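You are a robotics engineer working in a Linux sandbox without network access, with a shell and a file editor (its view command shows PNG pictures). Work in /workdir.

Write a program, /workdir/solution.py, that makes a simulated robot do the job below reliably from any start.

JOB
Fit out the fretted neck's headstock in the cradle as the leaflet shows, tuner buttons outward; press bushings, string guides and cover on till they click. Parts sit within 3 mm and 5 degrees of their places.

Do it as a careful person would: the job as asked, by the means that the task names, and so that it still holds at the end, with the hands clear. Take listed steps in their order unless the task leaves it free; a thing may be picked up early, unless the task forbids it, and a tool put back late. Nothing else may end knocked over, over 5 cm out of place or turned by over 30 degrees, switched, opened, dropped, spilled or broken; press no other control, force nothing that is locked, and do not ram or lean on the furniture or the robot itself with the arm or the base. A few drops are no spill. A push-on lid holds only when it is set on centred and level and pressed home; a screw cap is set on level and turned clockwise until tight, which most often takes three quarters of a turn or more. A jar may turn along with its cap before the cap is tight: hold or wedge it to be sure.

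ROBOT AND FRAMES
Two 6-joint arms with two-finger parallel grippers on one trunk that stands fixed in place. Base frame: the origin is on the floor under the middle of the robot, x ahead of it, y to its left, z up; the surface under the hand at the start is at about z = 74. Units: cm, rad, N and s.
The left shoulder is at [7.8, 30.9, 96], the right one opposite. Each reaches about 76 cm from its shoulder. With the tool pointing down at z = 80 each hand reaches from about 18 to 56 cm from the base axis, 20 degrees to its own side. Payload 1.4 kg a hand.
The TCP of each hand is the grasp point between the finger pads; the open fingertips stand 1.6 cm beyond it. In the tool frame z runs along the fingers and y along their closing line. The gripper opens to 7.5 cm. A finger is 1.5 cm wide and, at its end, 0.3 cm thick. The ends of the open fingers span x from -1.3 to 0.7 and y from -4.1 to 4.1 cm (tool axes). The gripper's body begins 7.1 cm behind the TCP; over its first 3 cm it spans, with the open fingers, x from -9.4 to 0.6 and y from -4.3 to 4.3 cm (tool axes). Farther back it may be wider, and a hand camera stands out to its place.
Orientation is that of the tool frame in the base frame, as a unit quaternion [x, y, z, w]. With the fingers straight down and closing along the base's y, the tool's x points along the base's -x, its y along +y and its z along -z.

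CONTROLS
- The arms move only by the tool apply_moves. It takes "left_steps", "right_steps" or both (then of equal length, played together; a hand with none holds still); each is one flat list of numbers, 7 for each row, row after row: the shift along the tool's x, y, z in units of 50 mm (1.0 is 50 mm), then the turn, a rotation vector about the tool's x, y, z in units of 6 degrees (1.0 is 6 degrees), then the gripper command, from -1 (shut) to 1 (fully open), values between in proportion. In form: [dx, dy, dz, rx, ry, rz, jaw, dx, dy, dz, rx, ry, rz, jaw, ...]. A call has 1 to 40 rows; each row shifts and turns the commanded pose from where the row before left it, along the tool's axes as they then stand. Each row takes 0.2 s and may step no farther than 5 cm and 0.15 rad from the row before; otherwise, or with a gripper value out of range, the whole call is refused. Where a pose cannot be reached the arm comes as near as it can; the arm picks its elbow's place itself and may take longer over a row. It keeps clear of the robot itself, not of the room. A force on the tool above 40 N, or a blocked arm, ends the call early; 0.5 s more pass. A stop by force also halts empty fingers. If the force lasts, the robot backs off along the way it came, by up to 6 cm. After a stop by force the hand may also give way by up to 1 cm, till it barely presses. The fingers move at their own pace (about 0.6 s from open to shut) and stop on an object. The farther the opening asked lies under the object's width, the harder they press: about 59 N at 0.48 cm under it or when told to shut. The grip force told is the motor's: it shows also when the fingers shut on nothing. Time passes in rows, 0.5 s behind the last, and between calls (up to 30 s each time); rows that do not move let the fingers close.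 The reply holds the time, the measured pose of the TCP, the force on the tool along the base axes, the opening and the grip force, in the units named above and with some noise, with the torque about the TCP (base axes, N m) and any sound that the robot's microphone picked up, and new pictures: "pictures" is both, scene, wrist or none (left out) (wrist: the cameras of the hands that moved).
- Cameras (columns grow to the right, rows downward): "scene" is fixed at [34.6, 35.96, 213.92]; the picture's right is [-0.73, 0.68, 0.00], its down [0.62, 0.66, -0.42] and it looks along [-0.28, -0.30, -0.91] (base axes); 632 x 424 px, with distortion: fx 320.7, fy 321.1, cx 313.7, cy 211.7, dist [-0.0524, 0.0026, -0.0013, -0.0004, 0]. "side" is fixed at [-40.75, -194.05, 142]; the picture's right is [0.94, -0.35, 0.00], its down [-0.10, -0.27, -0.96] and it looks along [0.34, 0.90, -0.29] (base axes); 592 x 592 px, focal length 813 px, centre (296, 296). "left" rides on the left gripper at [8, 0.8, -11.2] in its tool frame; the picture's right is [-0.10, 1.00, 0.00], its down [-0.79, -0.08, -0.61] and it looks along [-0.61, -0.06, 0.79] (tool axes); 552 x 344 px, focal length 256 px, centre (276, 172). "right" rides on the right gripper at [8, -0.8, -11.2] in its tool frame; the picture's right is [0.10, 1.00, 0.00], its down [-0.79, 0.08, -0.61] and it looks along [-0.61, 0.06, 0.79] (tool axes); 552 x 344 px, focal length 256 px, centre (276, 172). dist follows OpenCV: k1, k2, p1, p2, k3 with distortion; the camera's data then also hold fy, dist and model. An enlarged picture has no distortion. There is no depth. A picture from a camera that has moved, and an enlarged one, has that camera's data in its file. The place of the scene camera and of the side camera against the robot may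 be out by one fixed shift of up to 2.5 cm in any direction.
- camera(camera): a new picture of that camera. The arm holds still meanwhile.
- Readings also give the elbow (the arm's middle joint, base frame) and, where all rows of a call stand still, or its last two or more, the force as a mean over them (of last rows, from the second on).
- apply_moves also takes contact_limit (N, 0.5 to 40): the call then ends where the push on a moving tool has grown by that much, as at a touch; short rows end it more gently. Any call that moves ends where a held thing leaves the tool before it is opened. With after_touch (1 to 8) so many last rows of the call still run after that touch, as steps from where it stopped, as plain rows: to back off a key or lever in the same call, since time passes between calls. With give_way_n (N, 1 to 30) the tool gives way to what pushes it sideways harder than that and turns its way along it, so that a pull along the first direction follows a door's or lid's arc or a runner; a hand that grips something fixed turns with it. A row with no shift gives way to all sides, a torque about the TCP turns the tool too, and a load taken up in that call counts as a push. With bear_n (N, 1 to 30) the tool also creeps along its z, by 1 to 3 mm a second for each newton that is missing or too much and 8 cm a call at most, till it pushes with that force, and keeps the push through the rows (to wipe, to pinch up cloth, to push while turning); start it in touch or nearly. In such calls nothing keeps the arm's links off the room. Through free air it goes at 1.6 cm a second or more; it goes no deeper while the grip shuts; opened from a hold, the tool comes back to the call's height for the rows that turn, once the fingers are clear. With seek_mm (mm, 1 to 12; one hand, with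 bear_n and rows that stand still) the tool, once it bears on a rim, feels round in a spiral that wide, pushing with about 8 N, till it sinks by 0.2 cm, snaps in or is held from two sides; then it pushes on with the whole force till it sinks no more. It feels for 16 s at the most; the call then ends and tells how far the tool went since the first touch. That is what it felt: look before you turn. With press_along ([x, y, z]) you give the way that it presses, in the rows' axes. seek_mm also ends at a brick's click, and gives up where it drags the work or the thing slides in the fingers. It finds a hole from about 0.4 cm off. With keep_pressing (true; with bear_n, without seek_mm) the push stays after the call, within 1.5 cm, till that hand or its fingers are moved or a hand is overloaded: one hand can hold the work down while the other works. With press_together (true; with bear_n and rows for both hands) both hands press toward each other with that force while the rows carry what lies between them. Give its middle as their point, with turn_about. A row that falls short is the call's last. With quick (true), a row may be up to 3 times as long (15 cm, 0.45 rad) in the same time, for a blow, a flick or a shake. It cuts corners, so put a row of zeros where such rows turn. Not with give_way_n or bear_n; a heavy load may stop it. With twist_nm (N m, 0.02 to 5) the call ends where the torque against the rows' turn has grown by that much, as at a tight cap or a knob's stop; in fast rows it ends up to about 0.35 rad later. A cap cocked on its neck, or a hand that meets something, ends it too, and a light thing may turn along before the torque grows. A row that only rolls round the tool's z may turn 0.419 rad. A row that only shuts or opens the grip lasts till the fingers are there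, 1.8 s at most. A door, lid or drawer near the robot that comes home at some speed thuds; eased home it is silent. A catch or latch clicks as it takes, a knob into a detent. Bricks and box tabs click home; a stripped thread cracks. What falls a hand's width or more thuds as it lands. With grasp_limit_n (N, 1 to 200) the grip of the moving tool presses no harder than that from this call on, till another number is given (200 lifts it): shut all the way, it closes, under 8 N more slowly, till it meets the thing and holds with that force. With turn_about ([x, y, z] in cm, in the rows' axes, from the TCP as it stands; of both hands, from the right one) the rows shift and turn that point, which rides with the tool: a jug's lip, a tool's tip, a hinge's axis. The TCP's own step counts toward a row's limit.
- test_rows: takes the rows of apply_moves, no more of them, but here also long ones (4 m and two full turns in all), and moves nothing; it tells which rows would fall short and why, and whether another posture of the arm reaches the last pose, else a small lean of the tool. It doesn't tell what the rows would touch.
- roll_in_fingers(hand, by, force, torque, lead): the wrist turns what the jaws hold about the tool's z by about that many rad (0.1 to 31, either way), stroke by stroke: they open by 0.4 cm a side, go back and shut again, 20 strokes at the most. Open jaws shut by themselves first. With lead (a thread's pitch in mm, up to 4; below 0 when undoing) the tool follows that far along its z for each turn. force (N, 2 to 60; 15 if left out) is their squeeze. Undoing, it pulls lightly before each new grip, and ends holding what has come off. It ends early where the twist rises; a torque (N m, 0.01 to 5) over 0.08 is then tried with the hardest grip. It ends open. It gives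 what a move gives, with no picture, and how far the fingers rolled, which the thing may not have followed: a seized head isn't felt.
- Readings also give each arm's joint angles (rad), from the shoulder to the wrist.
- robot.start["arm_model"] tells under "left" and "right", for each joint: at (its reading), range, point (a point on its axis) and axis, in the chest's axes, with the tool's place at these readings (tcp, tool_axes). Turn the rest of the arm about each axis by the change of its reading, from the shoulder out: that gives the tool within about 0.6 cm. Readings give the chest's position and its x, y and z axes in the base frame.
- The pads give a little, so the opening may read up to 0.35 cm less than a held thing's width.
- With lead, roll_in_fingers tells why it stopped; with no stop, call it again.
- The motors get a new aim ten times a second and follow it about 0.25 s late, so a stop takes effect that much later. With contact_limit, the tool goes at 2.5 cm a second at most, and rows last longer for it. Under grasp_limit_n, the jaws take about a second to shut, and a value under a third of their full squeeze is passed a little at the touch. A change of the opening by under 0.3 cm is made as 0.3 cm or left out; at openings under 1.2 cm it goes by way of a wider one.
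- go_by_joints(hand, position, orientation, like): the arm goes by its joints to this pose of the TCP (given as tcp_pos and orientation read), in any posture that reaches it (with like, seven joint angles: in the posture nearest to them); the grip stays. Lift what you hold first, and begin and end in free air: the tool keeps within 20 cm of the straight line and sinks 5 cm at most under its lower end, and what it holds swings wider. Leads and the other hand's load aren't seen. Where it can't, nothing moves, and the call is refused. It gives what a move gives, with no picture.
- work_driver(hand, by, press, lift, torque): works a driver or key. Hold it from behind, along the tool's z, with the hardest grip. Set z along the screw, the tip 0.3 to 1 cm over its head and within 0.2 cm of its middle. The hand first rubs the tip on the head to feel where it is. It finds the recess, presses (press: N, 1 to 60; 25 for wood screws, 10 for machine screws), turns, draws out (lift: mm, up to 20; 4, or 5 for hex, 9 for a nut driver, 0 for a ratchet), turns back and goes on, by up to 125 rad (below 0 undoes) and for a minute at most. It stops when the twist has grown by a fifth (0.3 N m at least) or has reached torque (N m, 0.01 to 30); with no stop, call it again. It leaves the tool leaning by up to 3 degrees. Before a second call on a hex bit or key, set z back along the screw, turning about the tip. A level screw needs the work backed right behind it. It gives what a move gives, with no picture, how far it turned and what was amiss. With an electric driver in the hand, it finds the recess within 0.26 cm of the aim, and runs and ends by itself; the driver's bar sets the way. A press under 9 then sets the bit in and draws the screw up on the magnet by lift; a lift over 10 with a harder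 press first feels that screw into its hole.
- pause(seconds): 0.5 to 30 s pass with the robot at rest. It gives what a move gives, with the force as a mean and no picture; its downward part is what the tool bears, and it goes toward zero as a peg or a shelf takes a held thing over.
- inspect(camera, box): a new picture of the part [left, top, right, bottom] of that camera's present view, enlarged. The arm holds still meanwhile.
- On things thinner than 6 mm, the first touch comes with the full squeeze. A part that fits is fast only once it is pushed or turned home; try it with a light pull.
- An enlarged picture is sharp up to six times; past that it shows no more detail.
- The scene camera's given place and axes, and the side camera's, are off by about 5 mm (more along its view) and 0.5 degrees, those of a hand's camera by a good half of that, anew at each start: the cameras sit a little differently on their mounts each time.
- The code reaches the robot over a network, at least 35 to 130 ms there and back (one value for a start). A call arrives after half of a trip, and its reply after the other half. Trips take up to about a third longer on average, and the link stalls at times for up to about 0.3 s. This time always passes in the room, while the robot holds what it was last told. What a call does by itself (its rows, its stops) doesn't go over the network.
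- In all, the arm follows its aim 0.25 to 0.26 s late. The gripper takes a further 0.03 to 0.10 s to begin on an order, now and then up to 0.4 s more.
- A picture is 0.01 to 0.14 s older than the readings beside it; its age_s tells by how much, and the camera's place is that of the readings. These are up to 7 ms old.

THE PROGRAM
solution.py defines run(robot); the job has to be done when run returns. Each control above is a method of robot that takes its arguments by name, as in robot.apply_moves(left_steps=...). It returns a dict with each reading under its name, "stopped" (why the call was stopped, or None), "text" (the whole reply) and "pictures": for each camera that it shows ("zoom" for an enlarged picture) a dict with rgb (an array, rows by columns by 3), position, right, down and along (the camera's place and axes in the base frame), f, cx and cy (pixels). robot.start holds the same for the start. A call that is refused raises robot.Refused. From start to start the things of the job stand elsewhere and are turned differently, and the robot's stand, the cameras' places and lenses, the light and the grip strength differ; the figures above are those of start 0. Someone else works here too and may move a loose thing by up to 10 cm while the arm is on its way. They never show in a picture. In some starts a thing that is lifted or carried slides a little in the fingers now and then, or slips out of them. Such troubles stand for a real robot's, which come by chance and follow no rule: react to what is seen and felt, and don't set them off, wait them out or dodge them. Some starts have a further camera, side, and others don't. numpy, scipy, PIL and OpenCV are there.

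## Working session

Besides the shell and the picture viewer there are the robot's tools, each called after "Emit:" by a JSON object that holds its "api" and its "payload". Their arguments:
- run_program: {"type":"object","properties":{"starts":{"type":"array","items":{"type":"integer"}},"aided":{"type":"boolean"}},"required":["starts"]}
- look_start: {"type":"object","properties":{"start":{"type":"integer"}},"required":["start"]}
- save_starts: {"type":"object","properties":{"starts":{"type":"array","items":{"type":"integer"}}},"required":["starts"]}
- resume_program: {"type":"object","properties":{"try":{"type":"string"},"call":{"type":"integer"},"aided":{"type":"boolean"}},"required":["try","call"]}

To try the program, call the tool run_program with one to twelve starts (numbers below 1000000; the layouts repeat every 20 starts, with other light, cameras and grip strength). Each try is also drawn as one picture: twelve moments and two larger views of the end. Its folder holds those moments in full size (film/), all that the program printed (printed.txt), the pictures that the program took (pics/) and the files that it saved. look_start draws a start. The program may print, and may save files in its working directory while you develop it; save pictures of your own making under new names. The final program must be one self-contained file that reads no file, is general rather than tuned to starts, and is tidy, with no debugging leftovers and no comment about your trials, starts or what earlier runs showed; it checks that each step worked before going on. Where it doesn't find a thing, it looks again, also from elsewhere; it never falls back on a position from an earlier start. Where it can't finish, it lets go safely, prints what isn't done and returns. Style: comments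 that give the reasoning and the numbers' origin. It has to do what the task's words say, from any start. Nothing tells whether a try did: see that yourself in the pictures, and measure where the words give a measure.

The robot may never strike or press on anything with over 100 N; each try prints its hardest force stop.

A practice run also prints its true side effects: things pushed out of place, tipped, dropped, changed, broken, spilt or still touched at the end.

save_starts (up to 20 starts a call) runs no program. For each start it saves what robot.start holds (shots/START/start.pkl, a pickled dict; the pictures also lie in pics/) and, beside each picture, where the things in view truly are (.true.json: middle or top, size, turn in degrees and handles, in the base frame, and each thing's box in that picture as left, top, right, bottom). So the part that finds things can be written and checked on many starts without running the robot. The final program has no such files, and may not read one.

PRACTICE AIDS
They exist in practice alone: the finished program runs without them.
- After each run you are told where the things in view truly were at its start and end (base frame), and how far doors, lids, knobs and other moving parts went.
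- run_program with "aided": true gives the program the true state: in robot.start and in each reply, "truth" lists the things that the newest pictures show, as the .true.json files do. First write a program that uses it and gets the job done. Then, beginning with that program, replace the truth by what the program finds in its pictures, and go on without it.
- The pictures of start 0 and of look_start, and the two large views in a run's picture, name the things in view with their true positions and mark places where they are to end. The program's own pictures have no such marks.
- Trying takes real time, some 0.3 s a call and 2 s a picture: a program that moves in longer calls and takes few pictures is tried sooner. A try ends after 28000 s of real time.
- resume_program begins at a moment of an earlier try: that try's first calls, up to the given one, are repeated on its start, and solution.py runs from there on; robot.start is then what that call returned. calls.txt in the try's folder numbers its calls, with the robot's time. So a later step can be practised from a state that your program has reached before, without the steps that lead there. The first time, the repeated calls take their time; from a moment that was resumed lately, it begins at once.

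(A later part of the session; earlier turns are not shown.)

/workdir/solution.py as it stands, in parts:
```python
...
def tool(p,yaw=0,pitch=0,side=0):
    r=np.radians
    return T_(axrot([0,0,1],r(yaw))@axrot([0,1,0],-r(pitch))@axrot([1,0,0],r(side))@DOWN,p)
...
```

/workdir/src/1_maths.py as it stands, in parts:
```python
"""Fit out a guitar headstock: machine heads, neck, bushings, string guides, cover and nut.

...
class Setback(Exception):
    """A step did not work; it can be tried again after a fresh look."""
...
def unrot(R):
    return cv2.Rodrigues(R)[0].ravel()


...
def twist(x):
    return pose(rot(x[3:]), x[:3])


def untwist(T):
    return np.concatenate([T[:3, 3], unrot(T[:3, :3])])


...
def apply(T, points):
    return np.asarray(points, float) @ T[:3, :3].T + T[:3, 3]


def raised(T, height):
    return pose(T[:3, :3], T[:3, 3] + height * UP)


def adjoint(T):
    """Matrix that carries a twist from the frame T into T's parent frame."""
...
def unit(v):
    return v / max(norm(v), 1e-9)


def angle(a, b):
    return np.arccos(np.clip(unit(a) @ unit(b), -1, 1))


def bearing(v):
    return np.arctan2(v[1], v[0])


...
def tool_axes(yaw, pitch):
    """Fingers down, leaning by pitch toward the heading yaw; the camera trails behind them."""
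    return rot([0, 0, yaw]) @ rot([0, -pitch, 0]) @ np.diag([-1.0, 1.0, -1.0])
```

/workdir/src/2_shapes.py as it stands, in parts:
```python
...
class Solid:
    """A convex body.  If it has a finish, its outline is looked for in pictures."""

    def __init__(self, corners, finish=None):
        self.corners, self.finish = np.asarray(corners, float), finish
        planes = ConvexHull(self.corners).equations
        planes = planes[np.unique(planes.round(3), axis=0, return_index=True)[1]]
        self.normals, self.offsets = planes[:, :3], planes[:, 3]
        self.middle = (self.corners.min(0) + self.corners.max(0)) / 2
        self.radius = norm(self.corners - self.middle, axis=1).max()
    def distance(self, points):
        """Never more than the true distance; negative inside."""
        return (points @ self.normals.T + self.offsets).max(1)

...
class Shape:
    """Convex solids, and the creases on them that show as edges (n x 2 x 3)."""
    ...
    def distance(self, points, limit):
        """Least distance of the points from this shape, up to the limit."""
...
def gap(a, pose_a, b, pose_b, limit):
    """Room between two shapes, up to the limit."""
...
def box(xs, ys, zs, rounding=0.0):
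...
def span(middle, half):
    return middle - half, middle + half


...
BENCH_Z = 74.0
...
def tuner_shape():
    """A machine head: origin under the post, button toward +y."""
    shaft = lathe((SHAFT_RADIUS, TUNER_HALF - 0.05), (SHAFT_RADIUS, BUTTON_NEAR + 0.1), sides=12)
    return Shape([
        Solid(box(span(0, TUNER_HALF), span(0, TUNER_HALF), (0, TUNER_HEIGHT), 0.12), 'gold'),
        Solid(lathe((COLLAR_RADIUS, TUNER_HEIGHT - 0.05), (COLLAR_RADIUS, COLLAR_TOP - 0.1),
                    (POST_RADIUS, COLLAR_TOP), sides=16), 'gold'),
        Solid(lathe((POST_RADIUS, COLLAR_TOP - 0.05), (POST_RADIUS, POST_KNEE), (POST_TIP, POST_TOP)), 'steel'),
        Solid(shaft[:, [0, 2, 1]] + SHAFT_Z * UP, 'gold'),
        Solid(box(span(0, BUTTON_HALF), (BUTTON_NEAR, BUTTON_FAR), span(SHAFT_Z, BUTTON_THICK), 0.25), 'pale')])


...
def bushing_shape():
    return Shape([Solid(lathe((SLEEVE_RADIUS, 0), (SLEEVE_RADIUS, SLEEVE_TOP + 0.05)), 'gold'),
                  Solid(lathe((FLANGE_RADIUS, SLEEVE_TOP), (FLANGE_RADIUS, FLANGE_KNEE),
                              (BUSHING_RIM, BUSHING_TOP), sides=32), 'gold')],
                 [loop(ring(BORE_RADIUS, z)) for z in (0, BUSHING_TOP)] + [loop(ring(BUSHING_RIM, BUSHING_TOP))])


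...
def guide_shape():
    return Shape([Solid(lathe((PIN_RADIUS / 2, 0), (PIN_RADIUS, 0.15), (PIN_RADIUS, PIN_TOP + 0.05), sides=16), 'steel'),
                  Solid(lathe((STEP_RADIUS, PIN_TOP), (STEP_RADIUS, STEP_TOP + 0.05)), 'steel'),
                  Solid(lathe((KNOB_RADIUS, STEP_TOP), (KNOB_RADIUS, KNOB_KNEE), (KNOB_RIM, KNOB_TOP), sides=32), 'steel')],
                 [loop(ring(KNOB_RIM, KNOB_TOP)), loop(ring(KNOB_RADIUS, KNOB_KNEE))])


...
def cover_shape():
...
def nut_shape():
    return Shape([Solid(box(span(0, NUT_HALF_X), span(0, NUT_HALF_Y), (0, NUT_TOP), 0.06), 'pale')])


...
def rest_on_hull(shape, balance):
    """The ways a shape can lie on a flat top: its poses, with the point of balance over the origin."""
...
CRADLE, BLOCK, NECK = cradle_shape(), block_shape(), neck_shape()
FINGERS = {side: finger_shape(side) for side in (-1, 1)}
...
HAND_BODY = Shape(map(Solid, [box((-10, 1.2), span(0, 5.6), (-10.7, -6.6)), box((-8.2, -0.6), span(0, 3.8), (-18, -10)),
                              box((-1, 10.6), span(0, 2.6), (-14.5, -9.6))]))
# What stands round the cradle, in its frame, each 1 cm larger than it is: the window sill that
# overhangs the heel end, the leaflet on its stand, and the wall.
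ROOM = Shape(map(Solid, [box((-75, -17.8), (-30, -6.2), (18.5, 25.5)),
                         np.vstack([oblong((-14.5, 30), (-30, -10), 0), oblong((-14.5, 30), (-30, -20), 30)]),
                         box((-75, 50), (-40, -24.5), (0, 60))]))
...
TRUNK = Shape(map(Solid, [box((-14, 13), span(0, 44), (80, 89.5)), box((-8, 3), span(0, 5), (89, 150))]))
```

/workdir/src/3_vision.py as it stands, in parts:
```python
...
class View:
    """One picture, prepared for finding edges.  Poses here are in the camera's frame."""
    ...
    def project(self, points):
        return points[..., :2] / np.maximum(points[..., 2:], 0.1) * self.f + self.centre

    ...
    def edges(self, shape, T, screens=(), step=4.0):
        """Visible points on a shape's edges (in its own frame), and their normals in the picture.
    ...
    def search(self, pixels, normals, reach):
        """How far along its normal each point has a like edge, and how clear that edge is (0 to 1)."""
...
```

```bash
cd /workdir && cat > src/4_arm.py <<'E'

# ------------------------------------------------------------------------------------- arms

class Kinematics:
    """One arm's geometry, restated at a posture with the fingers straight down."""

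    MOVING = [0, 1, 3, 4, 5, 6]                       # the third reading belongs to no joint
    NEUTRAL = np.array([0, 0, 90, 90, 90, 0]) * DEG

    def __init__(self, model, chest):
        take = lambda key: np.array(model[key], float)[self.MOVING]
        self.zero, self.limits, self.points = take('at'), take('range'), take('point') + chest
        self.axes = take('axis') / norm(take('axis'), axis=1)[:, None]
        self.tool = pose(rot(unrot(np.array(model['tool_axes'], float).T.copy())), np.add(model['tcp'], chest))
        self.tool, self.axes, self.points = self.chain(self.NEUTRAL)
        self.zero = self.NEUTRAL
        # The last two axes meet in the wrist point; links in the arm's plane are complex numbers.
        wrist = np.r_[self.points[5, :2], self.points[4, 2]]
        self.wrist = apply(inv(self.tool), wrist)
        plane = [complex(p[0] - self.points[0, 0], p[2]) for p in (*self.points[1:4], wrist)]
        self.shoulder, self.links = plane[0], np.diff(plane)
        self.signs = np.sign([self.axes[0, 2], self.axes[4, 0], self.axes[5, 2]])

    def chain(self, q):
        """The tool's pose, and each joint's axis and a point on it."""
        R, p, axes, points = np.eye(3), np.zeros(3), [], []
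        for axis, point, turned in zip(self.axes, self.points, q - self.zero):
            axes.append(R @ axis)
            points.append(R @ point + p)
            R = R @ rot(axis * turned)
            p = points[-1] - R @ point
        return pose(R, p) @ self.tool, np.array(axes), np.array(points)

    def forward(self, q):
        return self.chain(q)[0]

    def jacobian(self, q, point):
        """Shift of a point carried by the tool, and the tool's turn, for each joint."""
        _, axes, points = self.chain(q)
        return np.vstack([np.cross(axes, point - points).T, axes.T])

    def solve(self, poses):
        """Joints for many poses at once (elbow up), and how nearly each stretches the arm straight."""
        wrist = poses[:, :3, :3] @ self.wrist + poses[:, :3, 3]
        dx, dy = (wrist[:, :2] - self.points[0, :2]).T
        heading = np.arctan2(dy, dx)
        E = Rotation.from_rotvec(-heading[:, None] * UP).as_matrix() @ poses[:, :3, :3] @ self.tool[:3, :3].T
        lean = np.arctan2(E[:, 0, 2], E[:, 2, 2])
        upper, fore, hand = self.links
        reach = np.hypot(dx, dy) + 1j * wrist[:, 2] - hand * np.exp(-1j * lean) - self.shoulder
        bend = (abs(upper) ** 2 + abs(reach) ** 2 - abs(fore) ** 2) / (2 * abs(upper) * abs(reach))
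        elbow = abs(upper) * np.exp(1j * (np.angle(reach) + np.arccos(np.clip(bend, -1, 1))))
        first, second = np.angle(upper / elbow), np.angle(fore / (reach - elbow))
        turned = np.c_[self.signs[0] * heading, first, second - first, lean - second,
                       self.signs[1] * np.arcsin(np.clip(-E[:, 1, 2], -1, 1)),
                       self.signs[2] * np.arctan2(E[:, 1, 0], E[:, 1, 1])]
        return self.NEUTRAL + turned, abs(reach) / (abs(upper) + abs(fore))

    def refine(self, T, q):
        for _ in range(3):
            now = self.forward(q)
            J = self.jacobian(q, now[:3, 3])
            miss = np.r_[T[:3, 3] - now[:3, 3], unrot(T[:3, :3] @ now[:3, :3].T)]
            q = q + np.linalg.solve(J.T @ J + 1e-6 * np.eye(6), J.T @ miss)
        return q


class Arm:
    """Moves one soft arm, and knows where its hand truly is as well as the filter does."""

    OPEN = 7.5
    STIFFNESS = np.array([75, 75, 75, 20, 10, 10]) * 100.0        # N cm per rad, from pressing on a board
    FRICTION = np.array([8, 26, 14, 16, 16, 14]) / 1000           # how far each joint trails its command
    # The readings' errors, six numbers each: a joint's zero; its play, taken up against the friction;
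    # its give under weight; its play, taken up by weight; a rest that changes as the joint turns;
    # then the twists of the camera on its mount and of the arm's foot.
    ZERO, DRAG, SAG, PLAY, REST, MOUNT, FOOT = (slice(i, i + 6) for i in range(0, 42, 6))
    USUAL = np.r_[np.zeros(6), np.array([-0.15, -0.1, -0.05, -0.05, -0.1, -0.05]) * DEG, np.zeros(30)]
    DOUBT = np.r_[np.array([0.8, 1.2, 1.2, 2.5, 2.5, 2.5,
                            0.1, 0.07, 0.07, 0.1, 0.1, 0.1,
                            0, 0.1, 0.15, 0.3, 0.5, 0.5,
                            0, 0, 0, 0.15, 0.2, 0.2,
                            0.08, 0.08, 0.1, 0.15, 0.2, 0.2]) * DEG,
                  [0.2] * 3, [0.4 * DEG] * 3, [0.12] * 3, [0.15 * DEG] * 3]

    def __init__(self, robot, side, belief):
        self.robot, self.side, self.belief = robot, side, belief
        start = robot.start
        self.kin = Kinematics(start['arm_model'][side], np.round(start['chest position']))
        self.foot = self.kin.points[0]
        self.errors, self.slot = self.USUAL.copy(), belief.add(self, np.diag(self.DOUBT ** 2))
        self.command = self.read_pose(start)
        self.aim = self.q = self.kin.refine(self.command, np.array(start[side + '_joint angles'])[self.kin.MOVING])
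        self.mount = inv(self.command) @ self.camera_pose(start['pictures'][side])
        self.ahead, self.behind = self.FRICTION.copy(), -self.FRICTION
        self.pulse = np.full(6, 1.3)
        self.opening, self.held, self.heard = self.OPEN, None, ''
        self.read(start)

    def read_pose(self, reply):
        return pose(Rotation.from_quat(reply[self.side + '_orientation']).as_matrix(), reply[self.side + '_tcp_pos'])

    @staticmethod
    def camera_pose(picture):
        return pose(rot(unrot(np.c_[picture['right'], picture['down'], picture['along']])), picture['position'])

    def read(self, reply):
        self.width = reply[self.side + '_width']
        self.force = np.array(reply[self.side + '_contact_force'], float)
        # Joint angles are told to 1 mrad only; the TCP's place is finer, so they are bent to fit it.
        q = np.array(reply[self.side + '_joint angles'])[self.kin.MOVING]
        place = self.kin.forward(q)[:3, 3]
        J = self.kin.jacobian(q, place)[:3]
        self.arrive(q + J.T @ np.linalg.solve(J @ J.T + 100 * np.eye(3), reply[self.side + '_tcp_pos'] - place))

    def arrive(self, q):
        """The unexplained rest of each joint's error is forgotten over about 0.2 rad of travel."""
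        keep = np.ones(len(self.errors))
        keep[self.REST] = np.exp(-abs(q - self.q) / 0.2)
        self.errors *= keep
        self.belief.fade(self.slot, keep, self.DOUBT)
        self.q = q
        self.correct(0)

    def correct(self, change):
        self.errors += change
        self.terms = self.error_terms(self.q, self.aim - self.q)
        self.true_q = self.q + (self.terms * self.errors[:30].reshape(5, 6)).sum(0)
        self.stand = at(*self.foot) @ twist(self.errors[self.FOOT]) @ at(*-self.foot)
        self.tool = self.stand @ self.kin.forward(self.true_q)
        self.lens = self.mount @ twist(self.errors[self.MOUNT])
        self.camera = self.tool @ self.lens

    def error_terms(self, q, lag):
        """What each kind of joint error is multiplied by.  Weights are rough: only their trend counts."""
        T, axes, points = self.kin.chain(q)
        masses = [(1, 15.0, points[1:3].mean(0)), (2, 10.0, points[2:4].mean(0)), (3, 4.5, points[3:5].mean(0)),
                  (4, 4.0, points[5]), (5, 7.0, apply(T, [-4, 0, -11]))]
        torque = np.zeros(6)
        for last, weight, centre in masses:
            torque[:last + 1] += np.einsum('ij,ij->i', axes, np.cross(centre - points, -weight * UP))[:last + 1] / 100
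        return np.array([np.ones(6), np.tanh(2 * (lag - self.centre) / self.FRICTION),
                         torque - [0, 8, 4, 0, 0, 0], np.tanh(torque / 0.05), np.ones(6)])

    @property
    def centre(self):
        return (self.ahead + self.behind) / 2

    def sensitivity(self, camera=False):
        """Twist of the tool (or the camera) in the base frame for each number in the filter."""
        J = np.zeros((6, len(self.belief.P)))
        own = J[:, self.slot]
        own[:, :30] = np.tile(self.kin.jacobian(self.true_q, np.zeros(3)), 5) * self.terms.ravel()
        own[:, self.FOOT] = adjoint(at(*self.foot))
        if camera:
            own[:, self.MOUNT] = adjoint(self.camera)
        return J

    def strain(self, poses):
        """A cost for each tool pose that grows toward the arm's limits; infinite beyond them."""
        q, stretch = self.kin.solve(inv(self.stand) @ np.asarray(poses))
        q = q - self.errors[self.ZERO]
        room = np.minimum(q - self.kin.limits[:, 0], self.kin.limits[:, 1] - q).min(1)
        cost = 3 * np.clip(0.35 - room, 0, 1) + 15 * np.clip(stretch - 0.9, 0, 1)
        cost += 0.5 * (q[:, 4] - np.pi / 2) ** 2 + 0.1 * q[:, 5] ** 2
        return np.where((room > 0.1) & (stretch < 0.975), cost, np.inf)

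    def joints_for(self, T):
        """The readings at which the hand is truly at this pose."""
        T = inv(self.stand) @ T
        q = self.kin.refine(T, self.kin.solve(T[None])[0][0])
        return q - (self.error_terms(q, self.centre) * self.errors[:30].reshape(5, 6)).sum(0)

    def rows(self, aims):
        """Rows that lead the commanded pose through these joint angles, within a row's limits."""
        rows, steps, command, last = [], [], self.command, self.aim
        for aim in aims:
            whole = untwist(inv(command) @ self.kin.forward(aim))
            count = 1 + int(max(norm(whole[:3]) / 4.2, norm(whole[3:]) / 0.125))
            for between in np.linspace(last, aim, count + 1)[1:]:
                T = self.kin.forward(between)
                x = untwist(inv(command) @ T)
                rows.append([*(x[:3] / 5), *(x[3:] / (6 * DEG)), 2 * self.opening / self.OPEN - 1])
                steps.append((between, T))
                command = T
            last = aim
        return np.array(rows), steps

    def allows(self, aims):
        """Whether the robot finds these rows in reach and clear of itself."""
        rows = self.rows(aims)[0]
        if len(rows) > 40:
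            return True
        return 'fall short' not in self.robot.test_rows(**{self.side + '_steps': rows.ravel().tolist()})['text']

    def send(self, aims, **options):
        rows, steps = self.rows(aims)
        for i in range(0, len(rows), 40):
            reply = self.robot.apply_moves(**{self.side + '_steps': rows[i:i + 40].ravel().tolist()}, pictures='none', **options)
            why = reply['stopped']
            row = re.search(r'row (\d+)', why or '')
            self.aim, self.command = steps[i + int(row[1]) - 1] if row else steps[i:i + 40][-1]
            if why and 'measured one' in why:
                self.command = self.read_pose(reply)
                self.aim = self.kin.refine(self.command, np.array(reply[self.side + '_joint angles'])[self.kin.MOVING])
            self.heard += str(reply.get('sound') or '')
            self.read(reply)
            if why:
                raise Setback(f'the {self.side} arm {why}')

    def effort(self, q, force, point):
        """How far the command must lead each joint to push with this force at a point in the tool's frame."""
        return self.kin.jacobian(q, apply(self.kin.forward(q), point))[:3].T @ force / self.STIFFNESS

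    def bias(self, q):
        """The lead that bears a held thing's weight."""
        if self.held is None or not self.held.kind.weight:
            return np.zeros(6)
        return self.effort(q, self.held.kind.weight * UP, apply(self.held.T, self.held.kind.balance))

    def follow(self, path, pace=1.0, free=True):
        """Takes the joints along a path, easing in and out, each led by its friction.

        It ends with the command amid the friction band, so that nothing creeps on.  A move through free
        air also shows how large the friction is at present."""
        path = np.vstack([self.q, path])
        poses = [self.kin.forward(q) for q in path]
        moves = [untwist(inv(a) @ b) for a, b in zip(poses, poses[1:])]
        length = np.r_[0, np.cumsum([max(norm(x[:3]) / 4, norm(x[3:]) / 0.11, 1e-6) for x in moves])]
        count = int(1.6 * length[-1] / pace) + 4
        along = length[-1] * (1 - np.cos(np.pi * np.arange(1, count + 1) / count)) / 2
        stops = np.array([np.interp(along, length, joint) for joint in path.T]).T
        way, run, anchor, aims = np.zeros(6), np.zeros(6), self.q, []
        for i, q in enumerate(stops):
            coming = stops[min(i + 2, count - 1)] - anchor
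            new = np.where(abs(coming) > 0.002, np.sign(coming), way)
            run = np.where(new == way, run, 0) + abs(q - anchor) * (abs(coming) > 0.002)
            way, anchor = new, np.where(abs(coming) > 0.002, q, anchor)
            aims.append(q + self.bias(q) + np.select([way > 0, way < 0], [self.ahead, self.behind], self.centre))
        load = self.bias(path[-1])
        self.send(aims + [aims[-1], aims[-1], path[-1] + load + self.centre])
        if free:
            lag = aims[-1] - load - self.q
            centre, band = self.centre, (self.ahead - self.behind) / 2
            surplus = np.clip(lag - centre - way * band, -0.02, 0.02) * (run > 0.012)
            band = np.clip(band + 0.25 * way * surplus, 0.6 * self.FRICTION, 1.7 * self.FRICTION)
            self.ahead, self.behind = centre + 0.25 * surplus + band, centre + 0.25 * surplus - band

    def straight(self, start, end):
        """Poses on a straight line, turning as the joints would, which keeps within their ranges."""
        x = untwist(inv(start) @ end)
        count = 2 + int(max(norm(x[:3]) / 2.5, norm(x[3:]) / 0.15))
        a, b = self.kin.solve(inv(self.stand) @ np.array([start, end]))[0]
        poses = [pose((self.stand @ self.kin.forward(q))[:3, :3], p)
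                 for q, p in zip(np.linspace(a, b, count), np.linspace(start[:3, 3], end[:3, 3], count))]
        return poses[1:-1] + [end]

    def move(self, T, pace=1.0, within=0.3, free=True):
        """Goes straight to a true pose, and makes up what the friction left over."""
        self.follow([self.joints_for(P) for P in self.straight(self.tool, T)], pace, free)
        for _ in range(3 if free else 0):
            miss = untwist(inv(T) @ self.tool)
            if norm(miss[:3]) + 5 * norm(miss[3:]) < within:
                break
            self.follow([self.joints_for(T)])

    def creep(self, change, within):
        """Turns joints by less than one stick-slip jump (about 6 mrad).

        A command that passes the friction for a single row moves a joint by a milliradian or two."""
        goal = self.q + change
        for _ in range(14):
            left = goal - self.q
            active = abs(left) > within
            if not active.any():
                break
            rest, before = self.q + self.bias(self.q) + self.centre, self.q
            height = self.pulse * (self.ahead - self.behind) / 2 + 1.5 * np.minimum(abs(left), 0.015)
            self.send([rest + active * np.sign(left) * height, rest])
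            share = (self.q - before) / np.where(active, left, 1)
            self.pulse += active * np.select([share < 0.3, share < 0.6, share > 1.3], [0.2, 0.05, -0.2], 0)
            self.pulse = np.clip(self.pulse, 0.6, 3.5)

    def grip(self, opening, **options):
        self.opening = float(np.clip(opening, 0, self.OPEN))
        self.send([self.aim] * 3, **options)

    def fingers(self, T=None, width=None):
        T, width = self.tool if T is None else T, self.width if width is None else width
        return [(FINGERS[side], T @ at(0, side * width / 2, 0)) for side in (-1, 1)]

    def balls(self, T):
        """Centres and radii of balls that cover the arm and the hand when the tool is at T."""
        _, axes, points = self.kin.chain(self.kin.solve((inv(self.stand) @ T)[None])[0][0])
        arm = [points[2], *np.linspace(points[2], points[3], 5)[1:], points[4] + 1.5 * self.kin.signs[1] * axes[4], points[5]]
        hand = apply(T, [(-0.5, 0, -0.5), (-2, 0, -5), (-6.5, 0, -8), (-2, 0, -9), (2, 0, -12), (8, 0, -12)])
        return np.vstack([arm, hand]), np.array([5, 4, 4, 4, 4.2, 4.2, 4, 2.5 + self.width / 3, 5, 5.5, 5.5, 2.5, 3])

E
cat > src/5_scene.py <<'E'

# ------------------------------------------------------------------- what is known of the bench

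class Belief:
    """The joint covariance of everything that is estimated; each member keeps its own mean."""

    def __init__(self):
        self.P, self.members = np.zeros((0, 0)), []

    def add(self, member, covariance):
        slot = slice(len(self.P), len(self.P) + len(covariance))
        self.P = np.pad(self.P, (0, len(covariance)))
        self.P[slot, slot] = covariance
        self.members.append(member)
        return slot

    def fade(self, slot, keep, sigma):
        self.P[slot] *= keep[:, None]
        self.P[:, slot] *= keep
        self.P[slot, slot] += np.diag((1 - keep ** 2) * sigma ** 2)

    def fuse(self, state, information, pull):
        """Iterated Kalman update.  state() gives the measurement's offset and its sensitivity."""
        done = np.zeros(len(self.P))
        for _ in range(3):
            offset, A = state()
            gain = self.P @ A.T @ np.linalg.inv(np.eye(6) + information @ A @ self.P @ A.T)
            change = gain @ (information @ (offset + A @ done) + pull) - done
            for member in self.members:
                member.correct(change[member.slot])
            done += change
            if abs(A @ change).max() < 0.02:
                break
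        self.P -= gain @ information @ A @ self.P
        self.P = (self.P + self.P.T) / 2


class Kind:
    """A sort of thing: its shape, point of balance and weight, and where fingers can take it."""

    def __init__(self, name, shape, balance=(0, 0, 0), holds=(), count=1, turns=1, weight=0.0):
        self.name, self.shape, self.balance, self.weight = name, shape, np.array(balance, float), weight
        self.holds, self.count, self.turns = holds, count, turns      # turns: symmetry about z; 0 if round

    @functools.cached_property
    def rests(self):
        """Ways of lying on a flat top, upright first."""
        if self.turns:
            found = rest_on_hull(self.shape, self.balance)
        else:                                          # a round thing lies on an edge of its profile
            profile = self.shape.corners[abs(self.shape.corners[:, 1]) < 1e-6]
            slab = np.vstack([profile + [0, y, 0] for y in (-1, 1)])
            found = [T for T in rest_on_hull(Shape([Solid(slab)]), self.balance) if abs(T[2, 1]) < 0.5]
        if self.turns != 1:
            found = [T for T in found if T[2, 0] > -1e-3 and T[2, 1] > -1e-3]
        return sorted(found, key=lambda T: -T[2, 2])


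class Hold:
    """Where the pads meet a part: closing along one of its axes, or (axis None) any way across z."""

    def __init__(self, height, axis, width, depth, cost=0.0):
        self.point, self.width = np.array([0, 0, height]), width
        self.axis = None if axis is None else np.eye(3)['xyz'.index(axis)]
        self.depth, self.cost = depth, cost           # depth: how far the fingertips reach below the point


TUNER = Kind('machine head', tuner_shape(), (0, 0.45, 0.8), count=6,
             holds=[Hold(2.9, None, 0.6, 0.7), Hold(0.65, 'x', 2.0, 0.35, cost=1.0)])
BUSHING = Kind('bushing', bushing_shape(), (0, 0, 0.82), count=6, turns=0,
               holds=[Hold(0.9, None, 1.5, 0.38), Hold(0.6, 'z', 1.2, 0.35, cost=2.0)])
GUIDE = Kind('string guide', guide_shape(), (0, 0, 1.24), count=2, turns=0,
             holds=[Hold(1.3, None, 1.2, 0.35), Hold(0.86, 'z', 1.7, 0.35, cost=2.0)])
COVER = Kind('cover', cover_shape(), (0, 0, 0.8), turns=2,
             holds=[Hold(0.92, 'y', 1.9, 0.33), Hold(0.92, 'x', 3.4, 0.33, cost=0.5), Hold(0.6, 'z', 1.2, 0.35, cost=1.0)])
NUT = Kind('nut', nut_shape(), (0, 0, 0.57), turns=2,
           holds=[Hold(0.85, 'x', 0.6, 0.25), Hold(0.85, 'y', 4.3, 0.25, cost=1.0), Hold(0.57, 'z', 1.15, 0.2, cost=0.5)])
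PARTS = [TUNER, BUSHING, GUIDE, COVER, NUT]


def doubt(T, middle, sideways, height, tilt, turn):
    """Covariance of a thing's twist, from sigmas along the axes of the frame that T is given in."""
    A = adjoint(pose(T[:3, :3].T, middle))
    return (A * np.array([sideways, sideways, height, tilt, tilt, turn]) ** 2) @ A.T


class Thing:
    """A thing on the bench (T in the base frame) or in a hand (T in the tool's frame)."""

    def __init__(self, belief, kind, T, covariance):
        self.belief, self.kind, self.shape = belief, kind, kind.shape
        self.slot = belief.add(self, covariance)
        self.seat = None
        self.put(T, covariance)

    def put(self, T, covariance, holder=None):
        self.T, self.holder = T, holder
        self.belief.P[self.slot] = self.belief.P[:, self.slot] = 0
        self.loosen(covariance)

    def loosen(self, covariance):
        if not self.kind.turns:                       # spin about a round thing's axis means nothing
            covariance = covariance * np.outer(*[np.arange(6) < 5] * 2)
        self.belief.P[self.slot, self.slot] += covariance

    def correct(self, change):
        self.T = self.T @ twist(change)

    @property
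    def pose(self):
        return self.holder.tool @ self.T if self.holder else self.T

    @property
    def place(self):
        return apply(self.pose, self.kind.balance)

    def sensitivity(self):
        J = self.holder.sensitivity() if self.holder else np.zeros((6, len(self.belief.P)))
        J[:, self.slot] = adjoint(self.pose)
        return J


class Fingers:
    """A hand's two fingers, as something to be measured in a picture."""

    def __init__(self, arm):
        self.holder, self.sensitivity = arm, arm.sensitivity
        pair = arm.fingers(np.eye(4))
        self.shape = Shape([Solid(apply(T, s.corners)) for shape, T in pair for s in shape.solids],
                           [apply(T, shape.corners[shape.creases]) for shape, T in pair])

    @property
    def pose(self):
        return self.holder.tool


class Scene:
    """The arms, the things found so far, and the means to look at them and to move among them."""

    def __init__(self, robot):
        self.robot, self.belief = robot, Belief()
        self.arms = [Arm(robot, side, self.belief) for side in ('left', 'right')]
        self.cradle = self.block = self.neck = None
        self.parts = []

    @property
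    def things(self):
        return [t for t in (self.cradle, self.block, self.neck) if t] + self.parts

    def other(self, arm):
        return self.arms[arm is self.arms[0]]

    # --- looking

    def picture(self, arm, point, radius):
        """An enlarged picture that shows at least this radius round the point."""
        whole = self.robot.start['pictures'][arm.side]
        size = np.array(whole['rgb'].shape[1::-1])
        X = apply(inv(arm.camera), point)
        half = size / 2 * np.clip(2 * radius * whole['f'] / max(X[2], 1) / size[1], 1 / 6, 1)
        middle = np.clip(X[:2] / max(X[2], 1) * whole['f'] + [whole['cx'], whole['cy']], half, size - half)
        if half[0] > 0.48 * size[0]:
            picture = self.robot.camera(camera=arm.side)['pictures'][arm.side]
        else:
            picture = self.robot.inspect(camera=arm.side, box=np.r_[middle - half, middle + half].tolist())['pictures']['zoom']
        arm.arrive(arm.kin.refine(arm.camera_pose(picture) @ inv(arm.mount), arm.q))
        view = View(picture)
        view.arm = arm
        return view

    def screens(self, view, thing=None):
        """What may stand between the camera and a thing."""
        back, found = inv(view.arm.camera), []
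        for other in self.things:
            if other is not thing:
                found.append((other.shape, other.pose, 0.02 if other in self.parts else -0.04))
        for arm in self.arms:
            if not (isinstance(thing, Fingers) and thing.holder is arm):
                near = arm is view.arm or arm is getattr(thing, 'holder', None)
                found += [(shape, T, 0.05 if near else 0.15) for shape, T in arm.fingers()]
            found.append((GRIPPER if arm is view.arm else HAND_BODY, arm.tool, 0.0))
        kept = []
        for shape, T, margin in found:
            X = apply(back @ T, shape.middle)
            beside = abs(view.project(X) - view.size / 2) - view.size / 2
            if X[2] < 2 * shape.radius or beside.max() < 2 * shape.radius * view.f / X[2]:
                kept.append((shape, back @ T, margin))
        return kept

    def relation(self, view, thing):
        """A thing's pose in the camera's frame, and how its twist there depends on the filter's numbers."""
        A = adjoint(inv(thing.pose)) @ (thing.sensitivity() - view.arm.sensitivity(camera=True))
        return inv(view.arm.camera) @ thing.pose, A

    def fit(self, view, thing, extra=0.0):
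        T, A = self.relation(view, thing)
        return Fit(view, thing.shape, T, A @ self.belief.P @ A.T + extra, self.screens(view, thing))

    def accept(self, view, thing, fit):
        def state():
            T, A = self.relation(view, thing)
            return untwist(inv(T) @ fit.T), A
        soften = np.linalg.inv(np.eye(6) + fit.information @ fit.slack)
        self.belief.fuse(state, soften @ fit.information, soften @ fit.pull)

    def measure(self, view, thing, support=0.35):
        """Updates the filter from a thing's edges.  None if it is out of view, else whether it was there."""
        fit = self.fit(view, thing)
        if fit.count < 20:
            return None
        if fit.support < support or fit.surprise > 6:
            return False
        self.accept(view, thing, fit)
        return True

    # --- keeping clear

    def room(self, arm, T, width, skip=(), limit=0.6, carrying=True):
        """Least room round the hand (and what it holds) at T; negative in a collision."""
        centres, radii = arm.balls(T)
        others, other_radii = self.other(arm).balls(self.other(arm).tool)
        limit = min(limit, (norm(centres[:, None] - others, axis=2) - radii[:, None] - other_radii).min() - 0.5)
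        limit = gap(HAND_BODY, T, TRUNK, np.eye(4), limit)
        bodies = arm.fingers(T, width) + [(HAND_BODY, T)]
        if arm.held and carrying:
            bodies.append((arm.held.shape, T @ arm.held.T))
        obstacles = [(t.shape, t.pose) for t in self.things if t.holder is not arm and t not in skip]
        if self.cradle:
            obstacles.append((ROOM, self.cradle.T))
            local = apply(inv(self.cradle.T), centres[:7])
            limit = min(limit, *((solid.distance(local) - radii[:7] + 0.5).min() for solid in ROOM.solids))
        for shape, P in bodies:
            limit = min(limit, apply(P, shape.corners)[:, 2].min() - BENCH_Z + 0.15)
            for obstacle in obstacles:
                if limit < -0.5:
                    return limit
                limit = gap(shape, P, *obstacle, limit)
        return limit

    def route(self, arm, goal):
        """Legs (lists of poses) that bring the hand to the goal clear of everything, or None."""
        start = arm.tool
        floor = min(0.5, self.room(arm, start, arm.width) - 0.05, self.room(arm, goal, arm.width) - 0.05)
        top = max(start[2, 3], goal[2, 3])
        ways = [[]] + [[raised(P, top + h - P[2, 3]) for P in (start, goal)] for h in (0, 3, 7, 13)]
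        ways += [[raised(start, top + h - start[2, 3]), self.ready(arm), raised(goal, top + h - goal[2, 3])] for h in (0, 7)]
        for stops in ways:
            stops = [start, *stops, goal]
            legs = [arm.straight(a, b) for a, b in zip(stops, stops[1:]) if abs(a - b).max() > 0.01]
            poses = [P for leg in legs for P in leg]
            if not poses:
                return []
            if np.isfinite(arm.strain(poses)).all() and all(self.room(arm, P, arm.width) >= floor for P in poses):
                if arm.allows([arm.joints_for(P) for P in poses[::-2][::-1]]):
                    return legs
        return None

    def ready(self, arm, outward=0.0):
        """A pose high in front of the shoulder, swung away from the other arm by that angle."""
        heading = outward * np.sign(arm.foot[1])
        return pose(tool_axes(heading, 0), np.r_[arm.foot[:2], 97] + 25 * np.array([np.cos(heading), np.sin(heading), 0]))

    def park(self, arm):
        """Swings an arm out to its own side, away from the work."""
        goal = self.ready(arm, 40 * DEG)
        if norm(arm.tool[:3, 3] - goal[:3, 3]) > 5:
            self.travel(arm, goal, make_way=False)

    def travel(self, arm, goal, within=0.6, make_way=True):
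        legs = self.route(arm, goal)
        if legs is None and make_way:
            self.park(self.other(arm))
            legs = self.route(arm, goal)
        if legs is None:
            raise Setback(f'no clear way for the {arm.side} arm')
        pace = 1.0 if arm.held is None else 0.3 if arm.held is self.neck else 0.7
        for leg in legs:
            arm.follow([arm.joints_for(P) for P in leg], pace)
        if norm(arm.tool[:3, 3] - goal[:3, 3]) > within:
            arm.move(goal, within=within)

    def viewpoints(self, arm, point, distances, pitches=range(-25, 56, 10), yaws=range(-80, 81, 16)):
        """Tool poses from which the point shows above the fingers, and what each costs the arm."""
        sight = arm.lens[:3, :3] @ unit(np.array([0, -0.42, 1]))
        heading = bearing(point - arm.foot)
        axes = [tool_axes(heading + y * DEG, p * DEG) for y in yaws for p in pitches]
        poses = np.array([pose(R, point - R @ (arm.lens[:3, 3] + d * sight)) for R in axes for d in distances])
        return poses, arm.strain(poses) + np.where(poses[:, 2, 3] < BENCH_Z + 7, np.inf, 0)

    def go_best(self, choices):
        """Goes to the cheapest of (arm, poses, costs) that is clear and can be reached; returns that arm."""
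        ranked = sorted(((c, i, j) for i, (_, _, costs) in enumerate(choices) for j, c in enumerate(costs) if np.isfinite(c)))
        for attempt in range(2):
            tried = 0
            for _, i, j in ranked[:150]:
                arm, goal = choices[i][0], choices[i][1][j]
                if tried < 4 and self.room(arm, goal, arm.width) > 0.5:
                    tried += 1
                    if self.route(arm, goal) is not None:
                        self.travel(arm, goal, within=1.5)
                        return arm
            for arm, _, _ in choices:
                if attempt == 0 and self.other(arm).held is None:
                    self.park(self.other(arm))
        raise Setback('no place to look from')

    def look_at(self, point, radius, arms, distance=28.0, slope=30 * DEG, heading=None):
        """A picture of the point from about that distance, angle off the vertical and heading."""
        choices = []
        for arm in arms:
            poses, costs = self.viewpoints(arm, point, distance * np.array([0.85, 1, 1.2, 1.45]))
            rays = point - (poses @ arm.lens)[:, :3, 3]
            costs = costs + 4 * abs(np.arccos(-rays[:, 2] / norm(rays, axis=1)) - slope)
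            costs += 2 * abs(np.log(norm(rays, axis=1) / distance)) + 0.01 * norm(poses[:, :3, 3] - arm.tool[:3, 3], axis=1)
            if heading is not None:
                costs += 1 - np.cos(bearing(rays.T) - heading)
            choices.append((arm, poses, costs))
        return self.picture(self.go_best(choices), point, radius)

E
python3 - <<'E'
import re
s=open('/workdir/src/2_shapes.py').read()
s=s.replace("""                              box((-1, 10.6), span(0, 2.6), (-14.5, -9.6))]))
""","""                              box((-1, 10.6), span(0, 2.6), (-14.5, -9.6))]))
GRIPPER = Shape(HAND_BODY.solids[:1])
""")
open('/workdir/src/2_shapes.py','w').write(s)
E
cat > build.sh <<'E'
#!/bin/bash
# build.sh [extra files]: concatenates src/*.py (+ extras) into solution.py
cd /workdir && cat src/[0-9]*.py "$@" > solution.py && python3 -c "import solution" && cp solution.py dev/sol.py
E
chmod +x build.sh; ./build.sh && python3 - <<'E'
import time;t=time.time()
from solution import *
import pickle
np.set_printoptions(precision=2,suppress=True,linewidth=200)
print(time.time()-t)
for k in PARTS: print(k.name,[ (T[2,:3].round(2).tolist(),round(T[2,3],2)) for T in k.rests],len(k.shape.skin),[len(s.normals) for s in k.shape.solids])
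print([len(s.skin) for s in (CRADLE,NECK,BLOCK,HAND_BODY,ROOM,TRUNK,FINGERS[1])],time.time()-t)
class R: start=pickle.load(open('shots/0/start.pkl','rb'))
S=Scene(R)
for a in S.arms:
    print(a.q,a.kin.solve(a.command[None]),a.kin.wrist,a.kin.links,a.kin.signs,a.mount[:3,3],a.terms[2])
    q=a.q+[.3,.4,.2,-.5,.4,1];print(a.kin.solve(a.kin.forward(q)[None])[0]-q)
    t=time.time();print(S.room(a,a.tool,7.5),time.time()-t)
E
```

```text
0.33844685554504395
machine head [([0.0, 0.0, 1.0], np.float64(-0.0)), ([-1.0, 0.0, 0.0], np.float64(1.0)), ([1.0, 0.0, 0.0], np.float64(1.0)), ([0.0, 1.0, 0.0], np.float64(1.0)), ([-0.0, 0.96, -0.26], np.float64(1.22)), ([-0.0, -0.67, -0.74], np.float64(2.94))] 356 [78, 34, 50, 14, 78]
bushing [([0.0, 0.0, 1.0], np.float64(-0.0)), ([0.93, 0.0, 0.37], np.float64(0.42)), ([-0.0, 0.0, -1.0], np.float64(1.2))] 152 [26, 66]
string guide [([1.0, 0.0, 0.0], np.float64(0.59)), ([-0.0, 0.0, -1.0], np.float64(1.72))] 130 [34, 26, 66]
cover [([0.0, 0.0, 1.0], np.float64(0.0)), ([0.0, 0.76, 0.65], np.float64(0.28)), ([0.0, 1.0, 0.0], np.float64(0.95)), ([-0.0, 0.0, -1.0], np.float64(1.2))] 236 [78, 104]
nut [([0.0, 0.0, 1.0], np.float64(-0.0)), ([1.0, 0.0, 0.0], np.float64(0.3)), ([0.0, 1.0, 0.0], np.float64(2.15)), ([-0.0, 0.0, -1.0], np.float64(1.15))] 104 [78]
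[861, 443, 360, 301, 1265, 681, 275] 0.5317778587341309
[-0.48  0.11  1.6   1.44  1.58 -0.47] (array([[-0.48,  0.11,  1.6 ,  1.44,  1.58, -0.47]]), array([0.78])) [ -4.4    0.01 -16.63] [ 0. +26.4j 24.5 +6.j   0.  -7.4j] [-1.  1.  1.] [  7.99   0.81 -11.17] [ 0.   -1.85  1.2   0.06 -0.02  0.  ]
[[-0. -0.  0. -0.  0. -0.]]
0.6 0.0007958412170410156
[0.49 0.19 1.59 1.37 1.56 0.48] (array([[0.5 , 0.19, 1.59, 1.37, 1.56, 0.48]]), array([0.78])) [ -4.4   -0.   -16.63] [ 0.  +26.4j  24.5  +5.99j  0.01 -7.4j ] [ 1. -1. -1.] [  7.96  -0.71 -11.14] [ 0.   -1.14  1.23  0.06  0.02 -0.  ]
[[ 0. -0.  0. -0. -0.  0.]]
0.6 0.0006804466247558594
```

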